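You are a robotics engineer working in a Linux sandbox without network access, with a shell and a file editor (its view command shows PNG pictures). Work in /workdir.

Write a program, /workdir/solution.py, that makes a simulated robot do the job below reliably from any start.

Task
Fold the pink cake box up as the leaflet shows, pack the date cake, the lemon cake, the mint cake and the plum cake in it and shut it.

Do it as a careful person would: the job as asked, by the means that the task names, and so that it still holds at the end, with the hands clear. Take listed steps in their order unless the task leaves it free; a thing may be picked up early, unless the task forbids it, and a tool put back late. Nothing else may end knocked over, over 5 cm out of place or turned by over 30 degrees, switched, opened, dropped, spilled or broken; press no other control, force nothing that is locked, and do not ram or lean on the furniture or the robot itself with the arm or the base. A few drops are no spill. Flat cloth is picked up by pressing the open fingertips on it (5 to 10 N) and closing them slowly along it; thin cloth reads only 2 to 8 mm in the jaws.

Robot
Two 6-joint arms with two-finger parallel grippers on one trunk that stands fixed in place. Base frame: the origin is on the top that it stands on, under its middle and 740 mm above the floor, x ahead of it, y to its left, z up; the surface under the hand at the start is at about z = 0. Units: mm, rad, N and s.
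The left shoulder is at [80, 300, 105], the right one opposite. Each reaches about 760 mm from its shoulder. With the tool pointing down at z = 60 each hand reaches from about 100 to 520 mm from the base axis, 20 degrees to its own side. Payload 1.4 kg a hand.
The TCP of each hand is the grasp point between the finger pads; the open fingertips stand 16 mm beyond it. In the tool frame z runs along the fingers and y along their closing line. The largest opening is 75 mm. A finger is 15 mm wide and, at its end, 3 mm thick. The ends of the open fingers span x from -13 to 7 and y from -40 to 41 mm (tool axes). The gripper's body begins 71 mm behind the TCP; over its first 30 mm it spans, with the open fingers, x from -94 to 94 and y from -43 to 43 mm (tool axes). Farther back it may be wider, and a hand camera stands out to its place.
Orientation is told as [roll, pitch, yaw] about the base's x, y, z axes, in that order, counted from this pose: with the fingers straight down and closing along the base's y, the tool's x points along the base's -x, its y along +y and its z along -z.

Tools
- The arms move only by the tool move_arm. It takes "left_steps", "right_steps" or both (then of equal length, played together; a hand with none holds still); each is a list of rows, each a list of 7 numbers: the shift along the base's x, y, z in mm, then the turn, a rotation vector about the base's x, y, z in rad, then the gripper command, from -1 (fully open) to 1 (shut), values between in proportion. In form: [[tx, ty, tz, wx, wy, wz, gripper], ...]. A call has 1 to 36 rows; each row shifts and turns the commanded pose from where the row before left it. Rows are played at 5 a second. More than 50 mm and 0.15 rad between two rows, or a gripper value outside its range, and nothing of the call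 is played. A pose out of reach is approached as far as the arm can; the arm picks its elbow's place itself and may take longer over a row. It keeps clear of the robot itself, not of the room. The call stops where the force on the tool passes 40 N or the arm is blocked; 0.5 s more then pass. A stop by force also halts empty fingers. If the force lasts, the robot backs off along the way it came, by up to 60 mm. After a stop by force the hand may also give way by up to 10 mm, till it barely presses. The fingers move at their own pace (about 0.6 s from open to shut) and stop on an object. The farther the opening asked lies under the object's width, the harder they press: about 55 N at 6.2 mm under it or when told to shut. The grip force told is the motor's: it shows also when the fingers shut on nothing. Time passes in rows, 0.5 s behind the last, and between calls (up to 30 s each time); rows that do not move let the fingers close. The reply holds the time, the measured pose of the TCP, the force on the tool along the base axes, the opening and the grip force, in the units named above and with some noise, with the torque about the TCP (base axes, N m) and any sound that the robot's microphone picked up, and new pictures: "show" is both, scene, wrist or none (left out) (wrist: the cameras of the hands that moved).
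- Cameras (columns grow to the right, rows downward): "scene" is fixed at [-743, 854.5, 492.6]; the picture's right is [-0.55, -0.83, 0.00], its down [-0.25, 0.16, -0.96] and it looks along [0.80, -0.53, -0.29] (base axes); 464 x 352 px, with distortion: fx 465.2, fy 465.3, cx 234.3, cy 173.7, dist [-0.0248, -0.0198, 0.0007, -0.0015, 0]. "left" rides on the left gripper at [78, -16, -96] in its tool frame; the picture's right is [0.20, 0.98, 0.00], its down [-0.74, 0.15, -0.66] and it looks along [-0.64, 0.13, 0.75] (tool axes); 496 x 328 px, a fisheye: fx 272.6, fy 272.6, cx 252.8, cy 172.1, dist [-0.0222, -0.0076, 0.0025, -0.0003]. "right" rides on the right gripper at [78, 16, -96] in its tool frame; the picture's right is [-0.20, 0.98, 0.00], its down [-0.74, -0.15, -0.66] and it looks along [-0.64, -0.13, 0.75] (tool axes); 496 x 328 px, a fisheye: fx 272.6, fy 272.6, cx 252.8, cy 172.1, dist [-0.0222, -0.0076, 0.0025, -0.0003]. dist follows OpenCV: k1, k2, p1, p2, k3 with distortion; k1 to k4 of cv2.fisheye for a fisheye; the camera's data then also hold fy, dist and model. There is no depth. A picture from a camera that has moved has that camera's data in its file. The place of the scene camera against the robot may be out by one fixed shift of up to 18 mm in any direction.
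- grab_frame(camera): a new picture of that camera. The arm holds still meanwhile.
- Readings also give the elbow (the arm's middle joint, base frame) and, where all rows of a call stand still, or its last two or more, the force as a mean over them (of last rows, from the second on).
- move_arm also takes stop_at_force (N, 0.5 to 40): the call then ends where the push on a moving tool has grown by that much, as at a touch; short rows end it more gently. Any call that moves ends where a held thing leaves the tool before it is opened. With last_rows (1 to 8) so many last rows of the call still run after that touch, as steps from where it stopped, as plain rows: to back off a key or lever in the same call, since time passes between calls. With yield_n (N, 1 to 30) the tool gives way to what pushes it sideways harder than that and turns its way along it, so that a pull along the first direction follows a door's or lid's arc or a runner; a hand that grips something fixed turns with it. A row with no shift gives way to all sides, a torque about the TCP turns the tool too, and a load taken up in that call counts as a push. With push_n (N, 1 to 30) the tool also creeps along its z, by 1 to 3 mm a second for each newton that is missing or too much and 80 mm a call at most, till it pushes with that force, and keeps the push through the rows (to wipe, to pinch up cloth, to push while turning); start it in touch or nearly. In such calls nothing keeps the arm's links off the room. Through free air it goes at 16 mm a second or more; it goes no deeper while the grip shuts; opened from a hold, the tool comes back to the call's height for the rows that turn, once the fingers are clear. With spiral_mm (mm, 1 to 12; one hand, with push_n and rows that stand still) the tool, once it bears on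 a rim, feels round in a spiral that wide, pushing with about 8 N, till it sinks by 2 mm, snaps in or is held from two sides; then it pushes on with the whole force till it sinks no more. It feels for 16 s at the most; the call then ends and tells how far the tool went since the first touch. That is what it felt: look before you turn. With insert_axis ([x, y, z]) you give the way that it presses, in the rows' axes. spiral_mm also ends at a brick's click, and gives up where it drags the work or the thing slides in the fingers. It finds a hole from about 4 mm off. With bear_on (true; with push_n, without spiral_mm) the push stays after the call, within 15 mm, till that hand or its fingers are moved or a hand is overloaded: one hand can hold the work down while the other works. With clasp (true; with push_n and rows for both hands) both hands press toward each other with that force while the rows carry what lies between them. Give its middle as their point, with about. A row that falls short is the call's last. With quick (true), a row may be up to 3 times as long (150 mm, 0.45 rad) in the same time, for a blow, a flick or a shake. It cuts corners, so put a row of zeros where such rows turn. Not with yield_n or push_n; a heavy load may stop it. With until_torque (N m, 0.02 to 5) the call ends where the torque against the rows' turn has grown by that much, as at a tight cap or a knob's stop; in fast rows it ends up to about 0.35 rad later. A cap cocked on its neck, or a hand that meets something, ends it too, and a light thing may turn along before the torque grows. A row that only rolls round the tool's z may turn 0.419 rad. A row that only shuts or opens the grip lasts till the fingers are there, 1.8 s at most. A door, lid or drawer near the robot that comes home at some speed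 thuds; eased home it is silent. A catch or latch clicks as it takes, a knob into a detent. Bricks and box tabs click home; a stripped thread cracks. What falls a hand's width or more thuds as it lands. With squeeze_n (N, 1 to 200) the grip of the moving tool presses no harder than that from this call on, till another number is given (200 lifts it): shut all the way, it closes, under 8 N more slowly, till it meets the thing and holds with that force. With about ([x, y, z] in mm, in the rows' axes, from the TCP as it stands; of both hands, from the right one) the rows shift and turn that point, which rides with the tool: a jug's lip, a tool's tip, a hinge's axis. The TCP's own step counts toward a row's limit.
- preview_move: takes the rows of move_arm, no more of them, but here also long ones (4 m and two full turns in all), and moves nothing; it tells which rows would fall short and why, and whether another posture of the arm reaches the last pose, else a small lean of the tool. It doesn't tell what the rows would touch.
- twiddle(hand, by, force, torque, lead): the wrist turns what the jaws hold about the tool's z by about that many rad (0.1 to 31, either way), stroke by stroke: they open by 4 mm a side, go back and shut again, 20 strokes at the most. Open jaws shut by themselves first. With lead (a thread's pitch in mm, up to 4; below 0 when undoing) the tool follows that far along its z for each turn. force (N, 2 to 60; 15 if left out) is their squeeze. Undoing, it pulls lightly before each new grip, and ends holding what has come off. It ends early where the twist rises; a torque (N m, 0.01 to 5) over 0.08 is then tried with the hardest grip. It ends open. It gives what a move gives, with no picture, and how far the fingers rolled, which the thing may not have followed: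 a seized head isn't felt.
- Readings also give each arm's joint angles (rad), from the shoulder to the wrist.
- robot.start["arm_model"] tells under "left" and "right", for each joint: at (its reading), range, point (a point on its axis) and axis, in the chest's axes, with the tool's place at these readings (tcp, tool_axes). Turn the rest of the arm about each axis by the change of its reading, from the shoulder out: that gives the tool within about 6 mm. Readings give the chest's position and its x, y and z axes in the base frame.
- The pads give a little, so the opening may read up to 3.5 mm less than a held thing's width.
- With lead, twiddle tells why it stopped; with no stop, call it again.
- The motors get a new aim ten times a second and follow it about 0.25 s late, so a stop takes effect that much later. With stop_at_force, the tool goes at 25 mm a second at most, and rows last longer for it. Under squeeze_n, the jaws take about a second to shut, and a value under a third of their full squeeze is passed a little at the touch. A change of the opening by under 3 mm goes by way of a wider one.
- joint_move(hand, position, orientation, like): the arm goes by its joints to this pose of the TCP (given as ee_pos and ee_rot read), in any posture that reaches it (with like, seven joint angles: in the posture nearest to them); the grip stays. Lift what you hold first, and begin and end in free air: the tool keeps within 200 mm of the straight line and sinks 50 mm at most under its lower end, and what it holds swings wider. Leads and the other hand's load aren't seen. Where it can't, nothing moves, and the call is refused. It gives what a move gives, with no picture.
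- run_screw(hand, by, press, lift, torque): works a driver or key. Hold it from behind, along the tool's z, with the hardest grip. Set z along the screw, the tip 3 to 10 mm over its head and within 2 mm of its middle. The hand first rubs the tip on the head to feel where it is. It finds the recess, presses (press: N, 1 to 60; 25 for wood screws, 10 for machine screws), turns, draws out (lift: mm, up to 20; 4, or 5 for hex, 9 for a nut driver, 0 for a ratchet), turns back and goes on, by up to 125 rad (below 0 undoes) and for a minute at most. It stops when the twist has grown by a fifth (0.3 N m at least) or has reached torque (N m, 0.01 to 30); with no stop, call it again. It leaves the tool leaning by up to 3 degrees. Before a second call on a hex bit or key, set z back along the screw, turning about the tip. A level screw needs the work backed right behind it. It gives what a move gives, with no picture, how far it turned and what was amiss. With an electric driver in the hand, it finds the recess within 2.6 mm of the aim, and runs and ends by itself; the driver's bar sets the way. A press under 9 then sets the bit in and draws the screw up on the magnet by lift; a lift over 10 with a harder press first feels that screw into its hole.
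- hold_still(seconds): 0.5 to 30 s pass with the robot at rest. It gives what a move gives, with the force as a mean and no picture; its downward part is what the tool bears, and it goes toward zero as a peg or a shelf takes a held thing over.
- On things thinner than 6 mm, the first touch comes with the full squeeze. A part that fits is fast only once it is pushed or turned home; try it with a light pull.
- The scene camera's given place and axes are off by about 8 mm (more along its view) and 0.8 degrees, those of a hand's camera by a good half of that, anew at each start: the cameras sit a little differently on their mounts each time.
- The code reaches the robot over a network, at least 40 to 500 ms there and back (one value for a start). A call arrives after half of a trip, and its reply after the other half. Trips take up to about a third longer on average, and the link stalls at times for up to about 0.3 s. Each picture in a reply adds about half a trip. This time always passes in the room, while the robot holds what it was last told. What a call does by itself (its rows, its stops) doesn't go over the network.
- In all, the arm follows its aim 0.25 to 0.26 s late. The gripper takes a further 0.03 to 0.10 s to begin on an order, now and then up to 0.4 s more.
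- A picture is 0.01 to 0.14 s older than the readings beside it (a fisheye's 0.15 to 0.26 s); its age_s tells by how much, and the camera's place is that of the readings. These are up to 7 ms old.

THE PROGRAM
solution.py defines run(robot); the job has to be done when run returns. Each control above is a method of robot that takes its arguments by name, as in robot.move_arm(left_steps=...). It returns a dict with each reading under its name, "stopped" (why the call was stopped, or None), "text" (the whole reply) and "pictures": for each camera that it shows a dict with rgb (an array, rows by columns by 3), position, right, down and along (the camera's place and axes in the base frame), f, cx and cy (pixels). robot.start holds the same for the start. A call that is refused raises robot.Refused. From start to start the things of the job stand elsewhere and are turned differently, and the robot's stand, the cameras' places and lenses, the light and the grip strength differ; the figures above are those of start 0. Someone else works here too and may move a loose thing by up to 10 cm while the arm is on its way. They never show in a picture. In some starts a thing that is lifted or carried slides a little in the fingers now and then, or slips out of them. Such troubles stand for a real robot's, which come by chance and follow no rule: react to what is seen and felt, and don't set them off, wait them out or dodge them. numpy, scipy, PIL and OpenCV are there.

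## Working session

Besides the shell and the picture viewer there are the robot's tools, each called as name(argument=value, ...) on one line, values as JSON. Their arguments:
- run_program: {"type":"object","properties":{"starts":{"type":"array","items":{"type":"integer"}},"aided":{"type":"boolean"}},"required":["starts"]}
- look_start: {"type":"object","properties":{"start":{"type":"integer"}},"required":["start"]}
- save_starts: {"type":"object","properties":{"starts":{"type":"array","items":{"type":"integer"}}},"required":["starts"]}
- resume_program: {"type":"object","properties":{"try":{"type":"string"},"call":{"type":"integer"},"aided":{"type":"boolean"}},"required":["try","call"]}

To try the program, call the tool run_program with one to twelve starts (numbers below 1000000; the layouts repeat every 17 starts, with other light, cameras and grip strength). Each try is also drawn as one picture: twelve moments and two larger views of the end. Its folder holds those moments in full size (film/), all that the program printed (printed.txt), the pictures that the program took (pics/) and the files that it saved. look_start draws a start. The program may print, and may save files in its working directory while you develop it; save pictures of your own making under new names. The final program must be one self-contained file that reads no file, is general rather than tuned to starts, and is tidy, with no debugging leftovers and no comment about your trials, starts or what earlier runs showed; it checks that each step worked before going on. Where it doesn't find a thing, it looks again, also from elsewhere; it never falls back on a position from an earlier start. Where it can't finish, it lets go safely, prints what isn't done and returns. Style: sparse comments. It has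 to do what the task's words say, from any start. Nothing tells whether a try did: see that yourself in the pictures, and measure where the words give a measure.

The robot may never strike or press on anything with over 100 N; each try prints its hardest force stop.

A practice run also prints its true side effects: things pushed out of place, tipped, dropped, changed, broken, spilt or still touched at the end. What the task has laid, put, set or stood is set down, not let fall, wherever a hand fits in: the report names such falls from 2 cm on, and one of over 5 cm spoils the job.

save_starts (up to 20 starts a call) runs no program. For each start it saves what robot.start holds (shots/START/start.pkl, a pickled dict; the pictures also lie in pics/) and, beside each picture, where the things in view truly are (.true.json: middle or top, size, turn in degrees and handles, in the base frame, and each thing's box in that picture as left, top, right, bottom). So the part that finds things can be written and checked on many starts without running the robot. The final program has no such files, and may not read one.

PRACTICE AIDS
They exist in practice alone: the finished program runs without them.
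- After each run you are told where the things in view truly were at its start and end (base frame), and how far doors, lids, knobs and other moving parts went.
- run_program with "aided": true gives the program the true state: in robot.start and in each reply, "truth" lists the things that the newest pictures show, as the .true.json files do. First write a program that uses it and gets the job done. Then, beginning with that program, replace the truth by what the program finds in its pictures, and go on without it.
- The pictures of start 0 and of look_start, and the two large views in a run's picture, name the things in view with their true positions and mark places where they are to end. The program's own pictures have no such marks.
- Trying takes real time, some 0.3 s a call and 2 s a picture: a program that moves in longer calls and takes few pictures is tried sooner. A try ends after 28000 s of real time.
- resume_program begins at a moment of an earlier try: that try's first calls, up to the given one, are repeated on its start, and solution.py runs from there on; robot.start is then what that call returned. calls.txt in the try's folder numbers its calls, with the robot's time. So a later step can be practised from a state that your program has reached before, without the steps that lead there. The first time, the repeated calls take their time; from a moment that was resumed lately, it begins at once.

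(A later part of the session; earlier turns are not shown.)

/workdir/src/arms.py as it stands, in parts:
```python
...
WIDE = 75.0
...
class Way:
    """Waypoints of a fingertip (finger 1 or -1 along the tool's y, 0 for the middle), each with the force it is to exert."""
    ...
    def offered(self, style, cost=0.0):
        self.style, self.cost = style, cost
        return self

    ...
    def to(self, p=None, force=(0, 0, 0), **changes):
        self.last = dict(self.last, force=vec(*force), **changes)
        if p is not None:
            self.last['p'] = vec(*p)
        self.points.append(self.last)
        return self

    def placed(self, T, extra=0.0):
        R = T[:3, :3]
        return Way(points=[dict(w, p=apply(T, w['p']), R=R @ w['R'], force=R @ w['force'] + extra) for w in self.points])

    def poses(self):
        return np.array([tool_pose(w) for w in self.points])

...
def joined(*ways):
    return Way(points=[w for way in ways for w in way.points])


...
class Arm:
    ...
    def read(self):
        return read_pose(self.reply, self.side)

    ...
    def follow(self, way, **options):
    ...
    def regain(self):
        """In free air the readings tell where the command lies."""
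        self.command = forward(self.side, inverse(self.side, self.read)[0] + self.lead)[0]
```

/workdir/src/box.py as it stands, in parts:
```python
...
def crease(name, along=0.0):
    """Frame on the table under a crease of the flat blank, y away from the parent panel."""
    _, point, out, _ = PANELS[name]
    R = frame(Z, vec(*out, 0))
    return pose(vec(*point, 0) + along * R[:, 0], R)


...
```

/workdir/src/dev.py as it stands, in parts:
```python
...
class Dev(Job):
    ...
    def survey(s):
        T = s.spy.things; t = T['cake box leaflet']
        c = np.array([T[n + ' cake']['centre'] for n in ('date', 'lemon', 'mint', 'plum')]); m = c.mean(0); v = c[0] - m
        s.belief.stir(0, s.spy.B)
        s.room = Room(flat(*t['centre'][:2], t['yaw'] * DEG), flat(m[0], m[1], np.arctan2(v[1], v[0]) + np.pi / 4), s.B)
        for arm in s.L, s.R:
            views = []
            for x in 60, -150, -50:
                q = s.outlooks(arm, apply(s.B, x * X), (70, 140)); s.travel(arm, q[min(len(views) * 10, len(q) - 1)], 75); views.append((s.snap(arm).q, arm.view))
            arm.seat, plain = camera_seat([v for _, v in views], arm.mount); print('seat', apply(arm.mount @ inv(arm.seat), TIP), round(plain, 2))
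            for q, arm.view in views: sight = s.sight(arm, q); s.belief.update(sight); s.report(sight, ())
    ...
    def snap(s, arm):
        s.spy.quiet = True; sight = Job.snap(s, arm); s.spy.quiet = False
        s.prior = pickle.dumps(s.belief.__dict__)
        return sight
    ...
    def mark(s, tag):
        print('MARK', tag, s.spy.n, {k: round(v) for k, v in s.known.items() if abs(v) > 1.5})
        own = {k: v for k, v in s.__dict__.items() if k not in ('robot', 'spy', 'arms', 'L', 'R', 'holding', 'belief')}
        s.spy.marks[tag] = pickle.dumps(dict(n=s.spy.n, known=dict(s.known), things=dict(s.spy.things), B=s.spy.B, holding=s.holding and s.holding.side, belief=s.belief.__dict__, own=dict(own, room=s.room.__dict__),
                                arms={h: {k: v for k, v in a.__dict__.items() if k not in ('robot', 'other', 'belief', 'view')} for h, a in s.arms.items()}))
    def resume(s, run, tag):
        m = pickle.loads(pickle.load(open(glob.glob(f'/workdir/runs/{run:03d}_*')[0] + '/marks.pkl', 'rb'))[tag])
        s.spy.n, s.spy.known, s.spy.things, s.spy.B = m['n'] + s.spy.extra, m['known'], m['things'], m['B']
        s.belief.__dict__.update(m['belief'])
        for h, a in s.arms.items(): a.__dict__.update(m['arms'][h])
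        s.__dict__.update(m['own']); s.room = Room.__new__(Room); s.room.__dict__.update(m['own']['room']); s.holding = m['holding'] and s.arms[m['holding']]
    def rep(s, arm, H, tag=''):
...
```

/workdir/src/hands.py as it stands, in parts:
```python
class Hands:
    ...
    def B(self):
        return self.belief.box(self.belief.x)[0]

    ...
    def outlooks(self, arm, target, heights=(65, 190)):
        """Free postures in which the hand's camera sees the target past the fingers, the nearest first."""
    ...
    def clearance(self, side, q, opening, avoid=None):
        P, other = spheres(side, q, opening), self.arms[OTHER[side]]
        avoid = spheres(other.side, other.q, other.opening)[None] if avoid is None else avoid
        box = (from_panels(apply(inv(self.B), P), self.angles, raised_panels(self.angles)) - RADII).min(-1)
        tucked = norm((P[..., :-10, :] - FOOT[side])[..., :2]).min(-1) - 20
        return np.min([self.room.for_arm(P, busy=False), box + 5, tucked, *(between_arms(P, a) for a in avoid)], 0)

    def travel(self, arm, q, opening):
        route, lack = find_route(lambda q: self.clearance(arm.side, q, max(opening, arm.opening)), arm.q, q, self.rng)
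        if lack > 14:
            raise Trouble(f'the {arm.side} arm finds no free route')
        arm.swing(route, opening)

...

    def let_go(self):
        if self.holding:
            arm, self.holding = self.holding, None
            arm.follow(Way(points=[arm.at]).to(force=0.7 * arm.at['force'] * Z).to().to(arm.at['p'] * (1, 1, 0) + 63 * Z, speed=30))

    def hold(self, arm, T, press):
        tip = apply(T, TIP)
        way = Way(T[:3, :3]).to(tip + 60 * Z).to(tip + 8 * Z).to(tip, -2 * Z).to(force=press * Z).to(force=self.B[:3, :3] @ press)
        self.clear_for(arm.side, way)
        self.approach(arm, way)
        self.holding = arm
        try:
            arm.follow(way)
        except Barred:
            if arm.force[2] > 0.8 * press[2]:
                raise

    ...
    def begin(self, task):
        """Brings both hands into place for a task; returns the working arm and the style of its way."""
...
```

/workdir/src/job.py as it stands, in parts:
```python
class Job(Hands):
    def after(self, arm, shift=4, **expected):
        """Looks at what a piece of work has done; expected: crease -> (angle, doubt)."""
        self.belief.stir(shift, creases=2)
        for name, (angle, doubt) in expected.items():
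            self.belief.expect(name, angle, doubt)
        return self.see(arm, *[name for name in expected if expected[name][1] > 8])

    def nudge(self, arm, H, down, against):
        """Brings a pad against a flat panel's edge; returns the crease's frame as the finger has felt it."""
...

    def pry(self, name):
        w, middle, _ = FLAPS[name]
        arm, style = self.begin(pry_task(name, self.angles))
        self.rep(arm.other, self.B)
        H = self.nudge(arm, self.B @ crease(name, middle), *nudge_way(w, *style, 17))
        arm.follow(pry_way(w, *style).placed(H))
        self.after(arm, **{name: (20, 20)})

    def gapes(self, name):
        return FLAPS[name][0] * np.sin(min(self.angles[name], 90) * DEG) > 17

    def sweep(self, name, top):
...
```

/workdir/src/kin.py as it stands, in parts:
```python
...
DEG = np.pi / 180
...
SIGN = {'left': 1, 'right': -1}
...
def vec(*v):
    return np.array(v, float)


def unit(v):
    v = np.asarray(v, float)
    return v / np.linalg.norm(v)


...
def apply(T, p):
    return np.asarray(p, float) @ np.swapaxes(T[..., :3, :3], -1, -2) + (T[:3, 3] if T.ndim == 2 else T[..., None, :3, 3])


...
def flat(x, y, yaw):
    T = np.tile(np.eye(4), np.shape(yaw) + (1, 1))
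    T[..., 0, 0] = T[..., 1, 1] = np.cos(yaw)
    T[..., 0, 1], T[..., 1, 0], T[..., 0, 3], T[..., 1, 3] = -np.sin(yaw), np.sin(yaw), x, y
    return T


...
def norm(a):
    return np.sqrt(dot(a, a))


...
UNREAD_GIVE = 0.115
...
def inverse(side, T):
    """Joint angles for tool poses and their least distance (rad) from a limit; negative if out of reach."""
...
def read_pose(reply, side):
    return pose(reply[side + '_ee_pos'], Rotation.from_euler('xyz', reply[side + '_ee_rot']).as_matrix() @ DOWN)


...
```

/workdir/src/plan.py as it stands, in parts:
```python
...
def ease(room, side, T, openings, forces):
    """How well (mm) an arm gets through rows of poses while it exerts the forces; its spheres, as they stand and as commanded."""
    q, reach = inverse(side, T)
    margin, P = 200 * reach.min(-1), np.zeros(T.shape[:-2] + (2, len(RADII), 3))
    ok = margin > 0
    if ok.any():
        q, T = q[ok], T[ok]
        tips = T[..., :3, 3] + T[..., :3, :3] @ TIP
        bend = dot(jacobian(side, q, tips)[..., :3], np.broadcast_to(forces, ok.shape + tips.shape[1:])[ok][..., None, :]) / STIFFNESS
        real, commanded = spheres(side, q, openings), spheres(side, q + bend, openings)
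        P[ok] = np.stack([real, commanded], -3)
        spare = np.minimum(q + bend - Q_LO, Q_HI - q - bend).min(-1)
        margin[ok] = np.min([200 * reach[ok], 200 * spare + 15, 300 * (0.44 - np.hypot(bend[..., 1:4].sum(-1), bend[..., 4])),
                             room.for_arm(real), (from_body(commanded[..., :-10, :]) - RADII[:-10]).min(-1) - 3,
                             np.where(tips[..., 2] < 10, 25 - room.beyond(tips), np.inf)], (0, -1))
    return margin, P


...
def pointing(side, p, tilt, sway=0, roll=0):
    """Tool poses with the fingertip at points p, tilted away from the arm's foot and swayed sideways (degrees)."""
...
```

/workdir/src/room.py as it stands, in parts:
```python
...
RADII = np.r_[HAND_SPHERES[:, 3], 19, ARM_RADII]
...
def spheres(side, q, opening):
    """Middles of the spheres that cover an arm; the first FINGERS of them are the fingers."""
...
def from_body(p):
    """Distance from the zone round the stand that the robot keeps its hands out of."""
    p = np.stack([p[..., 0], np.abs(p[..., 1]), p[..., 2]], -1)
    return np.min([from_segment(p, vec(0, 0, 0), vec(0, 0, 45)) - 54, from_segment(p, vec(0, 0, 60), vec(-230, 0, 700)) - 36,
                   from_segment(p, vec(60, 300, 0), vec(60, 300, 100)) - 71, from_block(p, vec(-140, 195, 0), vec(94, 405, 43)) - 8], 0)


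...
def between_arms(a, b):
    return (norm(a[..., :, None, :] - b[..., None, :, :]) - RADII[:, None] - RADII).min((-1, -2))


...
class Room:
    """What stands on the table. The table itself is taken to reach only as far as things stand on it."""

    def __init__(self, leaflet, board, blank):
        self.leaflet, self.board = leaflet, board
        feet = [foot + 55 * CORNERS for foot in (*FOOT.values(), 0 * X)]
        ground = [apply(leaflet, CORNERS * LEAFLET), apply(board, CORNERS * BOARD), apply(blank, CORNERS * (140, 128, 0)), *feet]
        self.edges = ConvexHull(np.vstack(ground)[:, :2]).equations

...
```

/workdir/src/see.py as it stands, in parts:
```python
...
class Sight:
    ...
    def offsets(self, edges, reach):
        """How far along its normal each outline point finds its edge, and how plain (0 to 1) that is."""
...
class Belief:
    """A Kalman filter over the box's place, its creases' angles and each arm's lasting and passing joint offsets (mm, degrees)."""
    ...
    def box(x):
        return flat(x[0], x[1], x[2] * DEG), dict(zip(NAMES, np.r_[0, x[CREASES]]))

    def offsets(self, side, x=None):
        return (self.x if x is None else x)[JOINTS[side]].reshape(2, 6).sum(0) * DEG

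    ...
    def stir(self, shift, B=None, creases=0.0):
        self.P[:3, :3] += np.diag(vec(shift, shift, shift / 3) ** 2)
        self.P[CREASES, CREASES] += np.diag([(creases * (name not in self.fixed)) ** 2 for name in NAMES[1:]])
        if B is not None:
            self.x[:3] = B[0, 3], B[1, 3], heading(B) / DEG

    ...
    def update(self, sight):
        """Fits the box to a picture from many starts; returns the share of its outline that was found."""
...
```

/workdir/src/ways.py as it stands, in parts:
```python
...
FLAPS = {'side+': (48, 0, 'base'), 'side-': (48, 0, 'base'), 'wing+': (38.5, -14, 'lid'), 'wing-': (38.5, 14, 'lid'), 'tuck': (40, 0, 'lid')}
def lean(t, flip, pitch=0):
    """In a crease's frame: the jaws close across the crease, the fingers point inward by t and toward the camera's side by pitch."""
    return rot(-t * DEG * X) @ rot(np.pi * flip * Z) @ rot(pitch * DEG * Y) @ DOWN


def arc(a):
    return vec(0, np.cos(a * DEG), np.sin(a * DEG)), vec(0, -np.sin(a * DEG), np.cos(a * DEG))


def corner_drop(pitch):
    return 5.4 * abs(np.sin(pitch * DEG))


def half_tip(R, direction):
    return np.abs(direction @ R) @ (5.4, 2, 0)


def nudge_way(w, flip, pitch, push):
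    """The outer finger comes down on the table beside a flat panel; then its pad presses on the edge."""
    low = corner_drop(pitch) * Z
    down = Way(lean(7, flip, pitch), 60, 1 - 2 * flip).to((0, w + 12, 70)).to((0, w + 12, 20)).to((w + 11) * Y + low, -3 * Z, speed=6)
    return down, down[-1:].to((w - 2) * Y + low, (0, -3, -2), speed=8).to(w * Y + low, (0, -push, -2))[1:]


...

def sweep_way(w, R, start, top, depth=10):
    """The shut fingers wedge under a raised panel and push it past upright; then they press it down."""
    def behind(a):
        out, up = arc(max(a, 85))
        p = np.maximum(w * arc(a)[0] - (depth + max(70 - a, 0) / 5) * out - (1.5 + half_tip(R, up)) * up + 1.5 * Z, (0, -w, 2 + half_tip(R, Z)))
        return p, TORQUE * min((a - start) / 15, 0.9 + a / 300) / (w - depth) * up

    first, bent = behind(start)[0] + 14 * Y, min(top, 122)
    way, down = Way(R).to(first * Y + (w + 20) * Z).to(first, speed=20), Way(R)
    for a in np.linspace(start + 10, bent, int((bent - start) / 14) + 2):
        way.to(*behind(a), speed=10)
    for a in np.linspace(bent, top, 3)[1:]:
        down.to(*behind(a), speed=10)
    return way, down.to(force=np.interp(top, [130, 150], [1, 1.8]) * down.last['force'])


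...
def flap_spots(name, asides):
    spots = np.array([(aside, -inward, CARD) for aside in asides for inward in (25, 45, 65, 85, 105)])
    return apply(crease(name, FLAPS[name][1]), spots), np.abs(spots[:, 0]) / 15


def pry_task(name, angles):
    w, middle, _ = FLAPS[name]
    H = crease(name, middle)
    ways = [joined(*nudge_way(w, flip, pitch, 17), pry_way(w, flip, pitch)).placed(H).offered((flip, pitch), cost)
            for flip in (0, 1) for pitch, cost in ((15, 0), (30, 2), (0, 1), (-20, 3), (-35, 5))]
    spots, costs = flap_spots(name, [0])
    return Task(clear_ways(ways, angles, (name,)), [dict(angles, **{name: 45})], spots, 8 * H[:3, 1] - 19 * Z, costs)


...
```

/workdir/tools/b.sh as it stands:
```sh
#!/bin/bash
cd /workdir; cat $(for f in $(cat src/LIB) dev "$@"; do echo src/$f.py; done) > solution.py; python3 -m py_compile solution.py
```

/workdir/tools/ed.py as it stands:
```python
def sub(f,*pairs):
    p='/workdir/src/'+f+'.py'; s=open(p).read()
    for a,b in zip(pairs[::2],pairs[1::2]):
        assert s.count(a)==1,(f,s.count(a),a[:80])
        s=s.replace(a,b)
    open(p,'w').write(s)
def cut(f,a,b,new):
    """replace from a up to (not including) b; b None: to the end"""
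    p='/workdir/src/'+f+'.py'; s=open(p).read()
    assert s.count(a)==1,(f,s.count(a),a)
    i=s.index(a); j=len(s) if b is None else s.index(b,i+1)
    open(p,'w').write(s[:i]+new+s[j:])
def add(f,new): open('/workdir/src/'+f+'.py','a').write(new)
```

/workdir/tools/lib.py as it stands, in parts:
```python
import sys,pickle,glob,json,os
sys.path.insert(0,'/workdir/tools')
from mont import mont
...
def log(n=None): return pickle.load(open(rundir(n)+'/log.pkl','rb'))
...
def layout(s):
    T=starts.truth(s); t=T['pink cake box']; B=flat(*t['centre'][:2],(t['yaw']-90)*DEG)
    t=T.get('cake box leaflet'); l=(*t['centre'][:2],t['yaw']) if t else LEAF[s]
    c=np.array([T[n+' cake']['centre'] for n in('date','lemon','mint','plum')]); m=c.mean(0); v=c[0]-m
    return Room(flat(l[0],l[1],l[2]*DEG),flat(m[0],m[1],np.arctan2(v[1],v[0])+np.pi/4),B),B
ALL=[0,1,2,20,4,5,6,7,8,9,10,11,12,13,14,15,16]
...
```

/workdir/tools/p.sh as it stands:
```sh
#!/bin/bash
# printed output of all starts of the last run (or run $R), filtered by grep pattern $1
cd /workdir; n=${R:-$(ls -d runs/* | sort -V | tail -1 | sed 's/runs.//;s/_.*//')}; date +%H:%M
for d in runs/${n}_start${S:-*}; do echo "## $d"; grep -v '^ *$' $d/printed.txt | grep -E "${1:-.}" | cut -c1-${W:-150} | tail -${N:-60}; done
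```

```bash
cd /workdir && cat > /tmp/e.py <<'EOF'
exec(open('/workdir/tools/ed.py').read())
cut('ways','def nudge_way(','def sweep_way','''PAD = True


def edge_finger(flip, pitch):
    return Way(lean(7, flip, pitch), 60, 1 - 2 * flip) if PAD else Way(lean(-4, flip, pitch))


def nudge_way(w, flip, pitch, push):
    """The finger comes down on the table beside a flat panel; then it presses on the edge."""
    low = corner_drop(pitch) * Z
    down = edge_finger(flip, pitch).to((0, w + 15, 70)).to((0, w + 15, 20)).to((w + 14) * Y + low, -2 * Z, speed=6)
    return down, down[-1:].to(w * Y + low, (0, -3, -2), speed=8).to((w + 3) * Y + low, (0, -push, -2))[1:]


PUSH = 15.0


def pry_way(w, flip, pitch):
    """The push on the edge makes the panel buckle upward at its crease as the finger rises."""
    low = corner_drop(pitch) * Z
    way = edge_finger(flip, pitch).to(vec(0, w, 0.45 * w) + low, -PUSH * Y, speed=3).to(vec(0, w, 0.6 * w) + low, -PUSH * Y, speed=2)
    return way.to(force=-PUSH * Y).to(force=-PUSH * Y).to((0, w, 0.8 * w), speed=30).to((0, w + 15, 70))


''')
sub('ways',"nudge_way(w, flip, pitch, 17)","nudge_way(w, flip, pitch, PUSH)","8 * H[:3, 1] - 19 * Z","6.5 * H[:3, 1] - 19 * Z")
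sub('job',"nudge_way(w, *style, 17)","nudge_way(w, *style, PUSH)")
sub('plan','spheres(side, q + bend, openings)','spheres(side, q + (1 + UNREAD_GIVE) * bend - room.belief.offsets(side), openings)')
sub('room','''leaflet, board, blank):
        self.leaflet, self.board = leaflet, board''','''leaflet, board, belief):
        self.leaflet, self.board, self.belief, blank = leaflet, board, belief, belief.box(belief.x)[0]''')
sub('dev','np.pi / 4), s.B)','np.pi / 4), s.belief)',"room=s.room.__dict__)","room={k: v for k, v in s.room.__dict__.items() if k != 'belief'})","s.room.__dict__.update(m['own']['room'])","s.room.__dict__.update(m['own']['room'], belief=s.belief)")
cut('hands','    def let_go','    def hold(','''    def retreat(self, arm, opening, height=63):
        """Takes the load off a hand and draws it up, slanting away from whatever is near."""
        tip, start = arm.tip(arm.at['finger']), Way(points=[arm.at])
        slants = [vec(0, 0, 0)] + [r * arc(a)[0][[1, 2, 0]] for r in (20, 45) for a in range(0, 360, 45)]
        ways = [start[:].to(force=0.7 * arm.at['force'] * Z).to().to(opening=opening, shut=False).to(tip + slant + max(height - tip[2], 10) * Z, speed=30)[1:] for slant in slants]
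        q, reach = inverse(arm.side, np.array([way.poses()[-1] for way in ways]))
        worth = np.minimum(np.minimum(self.clearance(arm.side, q, opening), 200 * reach), 25) - norm(np.array(slants)) / 5
        for k in np.argsort(-worth)[:4]:
            try:
                return arm.follow(ways[k])
            except Trouble:
                ways = [way[-1:] for way in ways]

    def let_go(self):
        if self.holding:
            arm, self.holding = self.holding, None
            self.retreat(arm, 0)

''')
s=open('/workdir/tools/lib.py').read().replace("    return Room(flat(l[0],l[1],l[2]*DEG),flat(m[0],m[1],np.arctan2(v[1],v[0])+np.pi/4),B),B","    b=Belief(); b.stir(0,B)\n    return Room(flat(l[0],l[1],l[2]*DEG),flat(m[0],m[1],np.arctan2(v[1],v[0])+np.pi/4),b),B"); open('/workdir/tools/lib.py','w').write(s)
EOF
python3 /tmp/e.py; cat > src/t2.py <<'EOF'

def main(d):
    global PAD
    d.survey(); d.mark('survey')
    for name, PAD in ('side+', False), ('side-', True), ('wing-', False):
        try: print('==', name, PAD); d.pry(name)
        except Trouble as e:
            print('TROUBLE', e); d.holding = None
            for a in d.L, d.R: d.retreat(a, a.opening)
EOF
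tools/b.sh t2
```

```text
(no output)
```

run_program(starts=[1,5,9], aided=true)

```text
start 1: the program ran to its end; ended at 17 s after 8 calls; force stops 0; side effects: none; picture: runs/077_start1/film.png
truly, at the start (base frame, mm): pink cake box middle [316.0, 192.0, 2.0], turned 103.0 degrees; date cake middle [674.0, 112.0, 20.0], turned 104.0 degrees; pink cake box inside top [314.0, 192.0, 3.0], turned 103.0 degrees; lemon cake middle [659.0, 201.0, 20.0], turned 100.0 degrees; mint cake middle [570.0, 185.0, 20.0], turned 104.0 degrees; plum cake middle [585.0, 97.0, 20.0], turned 92.0 degrees; pink cake box right front ear middle [402.0, 320.0, 2.0], turned to -0.0 degrees (shut 90.0, open 0.0); pink cake box front wall middle [424.0, 217.0, 2.0], turned to -0.0 degrees (shut 90.0, open 0.0); pink cake box wall top middle [451.0, 223.0, 2.0], turned to -0.0 degrees (shut 90.0, open 0.0); pink cake box inner wall middle [477.0, 230.0, 2.0], turned to 0.0 degrees (shut 90.0, open 0.0); pink cake box right side middle [292.0, 295.0, 2.0], turned to 0.0 degrees (shut 90.0, open 0.0); pink cake box left front ear middle [449.0, 115.0, 2.0], turned to -0.0 degrees (shut 90.0, open 0.0); pink cake box right back ear middle [185.0, 270.0, 2.0], turned to 0.0 degrees (shut 90.0, open 0.0); pink cake box left side middle [340.0, 89.0, 2.0], turned to 0.0 degrees (shut 90.0, open 0.0); cake box leaflet middle [601.0, -169.0, 133.0], turned 166.0 degrees; pink cake box back wall middle [208.0, 167.0, 2.0], turned to -0.0 degrees (shut 90.0, open 0.0)
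truly, at the end (base frame, mm): pink cake box middle [316.0, 192.0, 2.0], turned 103.0 degrees; date cake middle [674.0, 112.0, 20.0], turned 104.0 degrees; pink cake box inside top [314.0, 192.0, 3.0], turned 103.0 degrees; lemon cake middle [659.0, 201.0, 20.0], turned 100.0 degrees; mint cake middle [570.0, 185.0, 20.0], turned 104.0 degrees; plum cake middle [585.0, 97.0, 20.0], turned 92.0 degrees; pink cake box left side middle [340.0, 89.0, 2.0], turned to 0.0 degrees (shut 90.0, open 0.0); pink cake box back wall middle [208.0, 167.0, 2.0], turned to -0.0 degrees (shut 90.0, open 0.0); pink cake box left front ear middle [449.0, 115.0, 2.0], turned to -0.0 degrees (shut 90.0, open 0.0); pink cake box left back ear middle [232.0, 65.0, 2.0], turned to 0.0 degrees (shut 90.0, open 0.0); pink cake box front wall middle [424.0, 217.0, 2.0], turned to -0.0 degrees (shut 90.0, open 0.0); pink cake box right side middle [292.0, 295.0, 2.0], turned to 0.0 degrees (shut 90.0, open 0.0); pink cake box wall top middle [451.0, 223.0, 2.0], turned to -0.0 degrees (shut 90.0, open 0.0); pink cake box right back ear middle [185.0, 270.0, 2.0], turned to 0.0 degrees (shut 90.0, open 0.0); pink cake box inner wall middle [477.0, 230.0, 2.0], turned to 0.0 degrees (shut 90.0, open 0.0); pink cake box right front ear middle [402.0, 320.0, 2.0], turned to -0.0 degrees (shut 90.0, open 0.0)
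truly, parts that move: pink cake box right front ear turns from 90 (shut) to 0 (open) degrees: -0 at the start, -0 to -0 on the way, -0 at the end; pink cake box front wall turns from 90 (shut) to 0 (open) degrees: -0 at the start, -0 to -0 on the way, -0 at the end; pink cake box wall top turns from 90 (shut) to 0 (open) degrees: -0 at the start, -0 to -0 on the way, -0 at the end; pink cake box inner wall turns from 90 (shut) to 0 (open) degrees: 0 at the start, 0 to 0 on the way, 0 at the end; pink cake box right side turns from 90 (shut) to 0 (open) degrees: 0 at the start, 0 to 0 on the way, 0 at the end; pink cake box left front ear turns from 90 (shut) to 0 (open) degrees: -0 at the start, -0 to -0 on the way, -0 at the end; pink cake box right back ear turns from 90 (shut) to 0 (open) degrees: 0 at the start, 0 to 0 on the way, 0 at the end; pink cake box left side turns from 90 (shut) to 0 (open) degrees: 0 at the start, 0 to 0 on the way, 0 at the end

start 5: the program ran to its end; ended at 58 s after 29 calls; force stops 0; side effects: none; picture: runs/077_start5/film.png
truly, at the start (base frame, mm): pink cake box middle [365.0, 193.0, 2.0], turned 60.0 degrees; date cake middle [601.0, 187.0, 20.0], turned -45.0 degrees; pink cake box inside top [363.0, 194.0, 3.0], turned 60.0 degrees; lemon cake middle [660.0, 119.0, 20.0], turned -49.0 degrees; mint cake middle [728.0, 178.0, 20.0], turned -45.0 degrees; plum cake middle [669.0, 246.0, 20.0], turned -57.0 degrees; pink cake box right side middle [418.0, 285.0, 2.0], turned to 0.0 degrees (shut 90.0, open 0.0); pink cake box right back ear middle [322.0, 340.0, 2.0], turned to 0.0 degrees (shut 90.0, open 0.0); pink cake box back wall middle [269.0, 249.0, 2.0], turned to -0.0 degrees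 (shut 90.0, open 0.0); pink cake box right front ear middle [515.0, 228.0, 2.0], turned to -0.0 degrees (shut 90.0, open 0.0); pink cake box front wall middle [461.0, 138.0, 2.0], turned to -0.0 degrees (shut 90.0, open 0.0); cake box leaflet middle [539.0, -149.0, 133.0], turned 177.0 degrees; pink cake box right lid wing middle [223.0, 386.0, 2.0], turned to 0.0 degrees (shut 90.0, open 0.0); pink cake box wall top middle [484.0, 124.0, 2.0], turned to -0.0 degrees (shut 90.0, open 0.0); pink cake box left side middle [312.0, 102.0, 2.0], turned to -0.0 degrees (shut 90.0, open 0.0); pink cake box lid middle [178.0, 301.0, 2.0], turned to 0.0 degrees (shut 90.0, open 0.0)
truly, at the end (base frame, mm): pink cake box middle [365.0, 194.0, 2.0], turned 60.0 degrees; date cake middle [601.0, 187.0, 20.0], turned -45.0 degrees; pink cake box inside top [364.0, 195.0, 3.0], turned 60.0 degrees; lemon cake middle [660.0, 119.0, 20.0], turned -49.0 degrees; mint cake middle [728.0, 178.0, 20.0], turned -45.0 degrees; plum cake middle [669.0, 246.0, 20.0], turned -57.0 degrees; pink cake box right side middle [417.0, 283.0, 12.0], turned to 26.9 degrees (shut 90.0, open 0.0); pink cake box left side middle [313.0, 102.0, 2.0], turned to 0.0 degrees (shut 90.0, open 0.0); pink cake box front wall middle [461.0, 138.0, 2.0], turned to 0.0 degrees (shut 90.0, open 0.0); pink cake box back wall middle [269.0, 249.0, 2.0], turned to 0.0 degrees (shut 90.0, open 0.0); pink cake box right front ear middle [514.0, 227.0, 12.0], turned to -0.0 degrees (shut 90.0, open 0.0); pink cake box right back ear middle [321.0, 338.0, 12.0], turned to 0.0 degrees (shut 90.0, open 0.0); pink cake box wall top middle [485.0, 125.0, 2.0], turned to -0.0 degrees (shut 90.0, open 0.0); pink cake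 box left front ear middle [410.0, 46.0, 2.0], turned to 0.0 degrees (shut 90.0, open 0.0); pink cake box left back ear middle [217.0, 158.0, 2.0], turned to 0.1 degrees (shut 90.0, open 0.0); pink cake box inner wall middle [508.0, 111.0, 2.0], turned to -0.0 degrees (shut 90.0, open 0.0)
truly, parts that move: pink cake box right side turns from 90 (shut) to 0 (open) degrees: 0 at the start, 0 to 26.9 on the way, 26.9 at the end; pink cake box right back ear turns from 90 (shut) to 0 (open) degrees: 0 at the start, 0 to 0 on the way, 0 at the end; pink cake box back wall turns from 90 (shut) to 0 (open) degrees: -0 at the start, -0 to 0.1 on the way, 0 at the end; pink cake box right front ear turns from 90 (shut) to 0 (open) degrees: -0 at the start, -0 to -0 on the way, -0 at the end; pink cake box front wall turns from 90 (shut) to 0 (open) degrees: -0 at the start, -0 to -0 on the way, 0 at the end; pink cake box right lid wing turns from 90 (shut) to 0 (open) degrees: 0 at the start, 0 to 0 on the way, 0 at the end; pink cake box wall top turns from 90 (shut) to 0 (open) degrees: -0 at the start, -0 to -0 on the way, -0 at the end; pink cake box left side turns from 90 (shut) to 0 (open) degrees: -0 at the start, -0 to -0 on the way, 0 at the end

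start 9: the program ran to its end; ended at 105 s after 39 calls; force stops 0; side effects: none; picture: runs/077_start9/film.png
truly, at the start (base frame, mm): pink cake box middle [318.0, 141.0, 2.0], turned 95.0 degrees; date cake middle [647.0, 58.0, 20.0], turned 87.0 degrees; pink cake box inside top [316.0, 141.0, 3.0], turned 95.0 degrees; lemon cake middle [659.0, 147.0, 20.0], turned 83.0 degrees; mint cake middle [569.0, 159.0, 20.0], turned 87.0 degrees; plum cake middle [558.0, 69.0, 20.0], turned 75.0 degrees; pink cake box right front ear middle [421.0, 255.0, 2.0], turned to -0.0 degrees (shut 90.0, open 0.0); pink cake box right side middle [309.0, 246.0, 2.0], turned to 0.0 degrees (shut 90.0, open 0.0); pink cake box front wall middle [428.0, 150.0, 2.0], turned to -0.0 degrees (shut 90.0, open 0.0); pink cake box wall top middle [456.0, 152.0, 2.0], turned to -0.0 degrees (shut 90.0, open 0.0); cake box leaflet middle [535.0, -162.0, 133.0], turned 174.0 degrees; pink cake box inner wall middle [483.0, 154.0, 2.0], turned to 0.0 degrees (shut 90.0, open 0.0); pink cake box right back ear middle [200.0, 237.0, 2.0], turned to 0.0 degrees (shut 90.0, open 0.0); pink cake box back wall middle [208.0, 132.0, 2.0], turned to -0.0 degrees (shut 90.0, open 0.0); pink cake box left front ear middle [439.0, 45.0, 2.0], turned to -0.0 degrees (shut 90.0, open 0.0); pink cake box left side middle [327.0, 36.0, 2.0], turned to 0.0 degrees (shut 90.0, open 0.0)
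truly, at the end (base frame, mm): pink cake box middle [320.0, 140.0, 2.0], turned 95.0 degrees; date cake middle [647.0, 58.0, 20.0], turned 87.0 degrees; pink cake box inside top [318.0, 140.0, 3.0], turned 95.0 degrees; lemon cake middle [659.0, 147.0, 20.0], turned 83.0 degrees; mint cake middle [569.0, 159.0, 20.0], turned 87.0 degrees; plum cake middle [558.0, 69.0, 20.0], turned 75.0 degrees; pink cake box lid middle [104.0, 122.0, 2.0], turned to 0.0 degrees (shut 90.0, open 0.0); pink cake box right lid wing middle [93.0, 217.0, 2.0], turned to 0.1 degrees (shut 90.0, open 0.0); pink cake box lid flap middle [3.0, 114.0, 2.0], turned to 0.1 degrees (shut 90.0, open 0.0); pink cake box back wall middle [209.0, 131.0, 2.0], turned to -0.0 degrees (shut 90.0, open 0.0); pink cake box left lid wing middle [109.0, 27.0, 2.0], turned to 0.0 degrees (shut 90.0, open 0.0); pink cake box right back ear middle [201.0, 236.0, 4.0], turned to 0.0 degrees (shut 90.0, open 0.0); pink cake box left back ear middle [218.0, 26.0, 2.0], turned to 0.1 degrees (shut 90.0, open 0.0); pink cake box right side middle [311.0, 245.0, 4.0], turned to 6.6 degrees (shut 90.0, open 0.0); pink cake box left side middle [328.0, 35.0, 2.0], turned to 0.5 degrees (shut 90.0, open 0.0); pink cake box front wall middle [430.0, 149.0, 2.0], turned to 0.0 degrees (shut 90.0, open 0.0)
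truly, parts that move: pink cake box right front ear turns from 90 (shut) to 0 (open) degrees: -0 at the start, -0 to -0 on the way, -0 at the end; pink cake box right side turns from 90 (shut) to 0 (open) degrees: 0 at the start, 0 to 6.6 on the way, 6.6 at the end; pink cake box front wall turns from 90 (shut) to 0 (open) degrees: -0 at the start, -0 to -0 on the way, 0 at the end; pink cake box wall top turns from 90 (shut) to 0 (open) degrees: -0 at the start, -0 to -0 on the way, -0 at the end; pink cake box inner wall turns from 90 (shut) to 0 (open) degrees: 0 at the start, 0 to 0 on the way, -0 at the end; pink cake box right back ear turns from 90 (shut) to 0 (open) degrees: 0 at the start, 0 to 0 on the way, 0 at the end; pink cake box back wall turns from 90 (shut) to 0 (open) degrees: -0 at the start, -0 to 0.1 on the way, -0 at the end; pink cake box left front ear turns from 90 (shut) to 0 (open) degrees: -0 at the start, -0 to -0 on the way, 0 at the end
```

```bash
cd /workdir && W=130 tools/p.sh '==|TROUBLE|plan|slide|see.*~|hand|Error|F .* -1[0-9]\. .*o '
```

```text
02:35
## runs/077_start1
## runs/077_start5
== side+ False
plan (367,187,-31) left (0, 0) 15 hold [-0.  -3.5  3. ] [ 0.2  0.4 -0.9]
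   #19  tip [ 5.6 55.   0.2] err [5.6 4.  0.2] F [  2. -14.  -1.] o 0.0 g 39.9
   #21 see l 0.86 h0.6 (365,193,-30) d(8,-4,-1.4) side+ 27(-3~2)
== side- True
plan (370,186,-31) right (1, 30) 13 hold [-0.  23.5  3. ] [ 0.1 -0.4 -0.9]
   #23 right hand out of reach, approached as far as the arm can: row 1 (row 1: the arm would meet the other arm; short by 24.0 mm
TROUBLE on the right, the arm would meet the other arm
   #24 left hand out of reach, approached as far as the arm can: row 1 (row 1: the arm would meet the other arm; short by 3.0 mm a
== wing- False
TROUBLE no place was found where both hands reach the box
   #28 right hand out of reach, approached as far as the arm can: row 4 (row 4: the arm would meet the other arm; short by 5.0 mm 
## runs/077_start9
== side+ False
plan (326,136,3) left (0, 15) 12 hold [ -0.  -23.5   3. ] [ 0.2  0.4 -0.9]
   #18  tip [ 2.  52.3  0.7] err [ 2.   1.3 -0.7] F [  3. -15.  -1.] o 0.0 g 34.1
   #20 see l 0.87 h1.0 (318,142,5) d(9,-4,-1.4) side+ 7(-1~4)
   #22 see l 0.87 h0.4 (318,142,5) d(8,-4,-1.6) side+ 7(-0~1)
== side- True
plan (326,138,3) right (1, 0) 10 hold [ 0.  23.5  3. ] [ 0.2 -0.5 -0.8]
   #28  tip [-2.8 21.6  5.8] err [-2.1 -4.   2.8] F [  2. -10. -24.] o 0.0 g 34.2
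   #30  tip [ 3.3 51.4 -0.9] err [ 3.3  0.4 -0.9] F [ -3. -17.   0.] o 61.2 g 7.6
   #32 see r 0.90 h0.7 (319,140,5) d(8,-5,-1.5) side- 0(-2~3)
== wing- False
plan (328,136,4) right (1, 15) 6 hold [-230.    27.5    3. ] [ 0.4 -0.1 -0.9]
   #36 left hand out of reach, approached as far as the arm can: row 10 (row 10: the arm would meet the robot's body; short by 11.
TROUBLE on the left, the arm would meet the robot's body
   #37 left hand out of reach, approached as far as the arm can: row 1 (row 1: the arm would meet the robot's body; short by 15.0 
```

```bash
cd /workdir && S=1 N=6 tools/p.sh; head -c 600 runs/077_start5/calls.txt | tail -c 300; sed -n 22,25p runs/077_start5/calls.txt | cut -c1-200; cat > /tmp/a.py <<'EOF'
exec(open('/workdir/tools/lib.py').read())
for st,ns in ((5,(21,22,23,24)),(9,(35,36,37))):
  for r in log((77,st)):
    if r['n'] in ns and 'left_ee_pos' in r:
        P={s:spheres(s,inverse(s,read_pose(r,s))[0],r[s+'_opening']) for s in SIGN}
        D=norm(P['left'][:,None]-P['right'])-RADII[:,None]-RADII
        b=from_body(P['left'][:-10])-RADII[:-10]
        print(r['n'],r['left_ee_pos'],r['right_ee_pos'],round(D.min()),np.unravel_index(D.argmin(),D.shape),'body',round(b.min()),b.argmin(),r['left_ft_force'],r['right_ft_force'])
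EOF
python3 /tmp/a.py
```

```text
02:35
## runs/077_start1
  File "solution.py", line 1631, in survey
    q = s.outlooks(arm, apply(s.B, x * X), (70, 140)); s.travel(arm, q[min(len(views) * 10, len(q) - 1)], 75); views.append((s.snap(arm).q, arm.view))
                                                       ~~~~~~~~^^^^^^^^^^^^^^^^^^^^^^^^^^^^^^^^^^^^^^^^^^^^^^
  File "solution.py", line 1401, in travel
    raise Trouble(f'the {arm.side} arm finds no free route')
<run_path>.Trouble: the right arm finds no free route
s move_arm
15 26.9 s move_arm
16 28.5 s move_arm
17 29.0 s grab_frame
18 31.7 s move_arm
19 33.3 s move_arm
20 37.7 s move_arm
21 38.2 s grab_frame
22 41.0 s move_arm
23 42.0 s move_arm
24 42.8 s move_arm
25 43.6 s move_arm
26 45.0 s move_arm
27 55.4 s move_arm
28 56.8 s move_arm
29 57.6 s move_arm
22 41.0 s move_arm
23 42.0 s move_arm
24 42.8 s move_arm
25 43.6 s move_arm
22 [448.9, 314.0, 88.0] [344.4, 202.4, 94.4] 24 (np.int64(23), np.int64(29)) body 237 19 [-2.3, -0.9, -0.8] [-2.4, -4.2, -0.7]
23 [448.9, 314.0, 88.0] [342.5, 202.0, 96.1] 22 (np.int64(23), np.int64(29)) body 237 19 [-2.0, 0.3, -0.5] [-0.1, 0.0, -0.8]
24 [449.0, 314.1, 88.1] [342.5, 202.0, 96.3] 22 (np.int64(23), np.int64(29)) body 238 19 [-2.8, 0.3, -0.7] [0.2, 2.1, 0.0]
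35 [96.8, 155.8, 83.3] [139.5, -76.0, 150.1] 136 (np.int64(29), np.int64(19)) body 34 12 [-0.5, -0.5, 0.6] [0.8, 0.9, 2.0]
36 [98.6, 157.0, 28.2] [139.4, -76.1, 150.0] 155 (np.int64(29), np.int64(19)) body 12 10 [-4.8, 3.3, 12.4] [1.0, 1.0, 0.2]
37 [98.4, 157.2, 28.0] [139.4, -76.1, 150.0] 154 (np.int64(29), np.int64(19)) body 12 10 [-4.9, 1.3, 12.8] [0.7, -0.2, 1.4]
```

```bash
cd /workdir && cat > /tmp/e.py <<'EOF'
exec(open('/workdir/tools/ed.py').read())
cut('ways','PAD = True','def sweep_way','''PUSH = 14.5
EDGE_TURNS = [(lean(t, flip, pitch), cost + (t != -7) * 2) for t, flip in product((-7, -2, -13), (0, 1))
              for pitch, cost in ((0, 0), (-15, 0), (-30, 2), (12, 1), (25, 5))]


def nudge_way(w, R, push):
    """The shut fingers come down on the table beside a flat panel; then their overhanging flank presses on its edge."""
    low = half_tip(R, Z) * Z
    down = Way(R).to((0, w + 15, 70)).to((0, w + 15, 20)).to((w + 14) * Y + low, -2 * Z, speed=6)
    return down, down[-1:].to(w * Y + low, (0, -3, -2), speed=8).to((w + 3) * Y + low, (0, -push, -2))[1:]


def pry_way(w, R):
    """Friction takes the edge up with the rising fingers until the push on it makes the crease give."""
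    foot = vec(0, w + 3, half_tip(R, Z))
    way = Way(R).to(foot + 0.4 * w * Z, -PUSH * Y, speed=2.5).to(foot + 0.58 * w * Z, -PUSH * Y, speed=1.5)
    return way.to(force=-PUSH * Y).to(force=-PUSH * Y).to((0, w, 0.7 * w), speed=30).to((0, w + 15, 70))


''')
cut('ways','    ways = [joined(*nudge_way(w, flip','    spots, costs = flap_spots(name, [0])','''    ways = [joined(*nudge_way(w, R, PUSH), pry_way(w, R)).placed(H).offered(R, cost) for R, cost in EDGE_TURNS]
''')
cut('job','    def pry(self','    def gapes','''    def pry(self, name):
        w, middle, _ = FLAPS[name]
        arm, R = self.begin(pry_task(name, self.angles))
        for _ in range(3):
            H = self.nudge(arm, self.B @ crease(name, middle), *nudge_way(w, R, PUSH))
            arm.follow(pry_way(w, R).placed(H))
            self.after(arm, **{name: (20, 20)})
            if self.gapes(name):
                break

''')
sub('dev',"q = s.outlooks(arm, apply(s.B, x * X), (70, 140)); s.travel(arm, q[min(len(views) * 10, len(q) - 1)], 75); views.append((s.snap(arm).q, arm.view))",
"""q = s.outlooks(arm, apply(s.B, x * X), (70, 140))
                for k in range(5):
                    try: s.travel(arm, q[min(len(views) * 10 + k, len(q) - 1)], 75); break
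                    except Trouble as e: print(e)
                views.append((s.snap(arm).q, arm.view))""")
EOF
python3 /tmp/e.py; cat > src/t2.py <<'EOF'

def probe(d):
    T = d.spy.things; t = T['cake box leaflet']
    c = np.array([T[n + ' cake']['centre'] for n in ('date', 'lemon', 'mint', 'plum')]); m = c.mean(0); v = c[0] - m
    d.belief.stir(0, d.spy.B)
    d.room = Room(flat(*t['centre'][:2], t['yaw'] * DEG), flat(m[0], m[1], np.arctan2(v[1], v[0]) + np.pi / 4), d.belief)
    rng = np.random.default_rng(1); out = []; robot = d.spy.robot
    for it in range(90):
        arm = (d.L, d.R)[it % 2]; s = SIGN[arm.side]; o = rng.choice([0, 0, 60]); body = it >= 60
        for _ in range(3000):
            p = rng.uniform((60, -200, 35), (220, 250, 70)) if body else rng.uniform((120, -100, 40), (480, 350, 100))
            q, reach = inverse(arm.side, pointing(arm.side, p, *rng.uniform((-15, -25, -110), (45, 25, 110))))
            gap = between_arms(spheres(arm.side, q, o), spheres(arm.other.side, arm.other.q, arm.other.opening))
            if reach > 0.1 and 40 < gap < (90 if 2 < it < 60 else 999) and d.clearance(arm.side, q, o) > 22: break
        else: continue
        try: d.travel(arm, q, o)
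        except Trouble as e: arm.regain()
        for a in d.L, d.R:
            P, Q = spheres(a.side, a.q, a.opening), spheres(a.other.side, a.other.q, a.other.opening)
            D = norm(P[4:, None] - Q) - RADII[4:, None] - RADII; D[16:22] = 999
            for k in range(5):
                i, j = np.unravel_index((D + rng.uniform(0, 60, len(Q))).argmin(), D.shape)
                v = unit(Q[j] - P[4 + i] + rng.normal(size=3) * 20) * 4
                if body: v = unit(rng.choice([vec(0, 0, 0), vec(50, 250 * np.sign(P[0, 1]), 0), vec(-40, 150 * np.sign(P[0, 1]), 0)]) - P[0] + rng.normal(size=3) * (40, 40, 20)) * 4
                elif D.min() > 130: break
                r = robot.preview_move(**{a.side + '_steps': [[*map(float, v), 0, 0, 0, float(1 - 2 * a.asked / WIDE)]] * 36})
                out.append(dict(side=a.side, command=a.command, read=a.read, other=a.other.read, ocommand=a.other.command, o=a.opening, oo=a.other.opening, v=v, text=r['text']))
    pickle.dump(out, open('probe.pkl', 'wb'))

def main(d):
    if abs(d.spy.B[1, 3] - 192) < 0.6: return probe(d)
    d.survey(); d.mark('survey')
    for name in 'side+', 'side-':
        try: print('==', name); d.pry(name)
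        except Trouble as e:
            print('TROUBLE', e); d.holding = None
            for a in d.L, d.R: d.retreat(a, a.opening)
EOF
tools/b.sh t2
```

```text
(no output)
```

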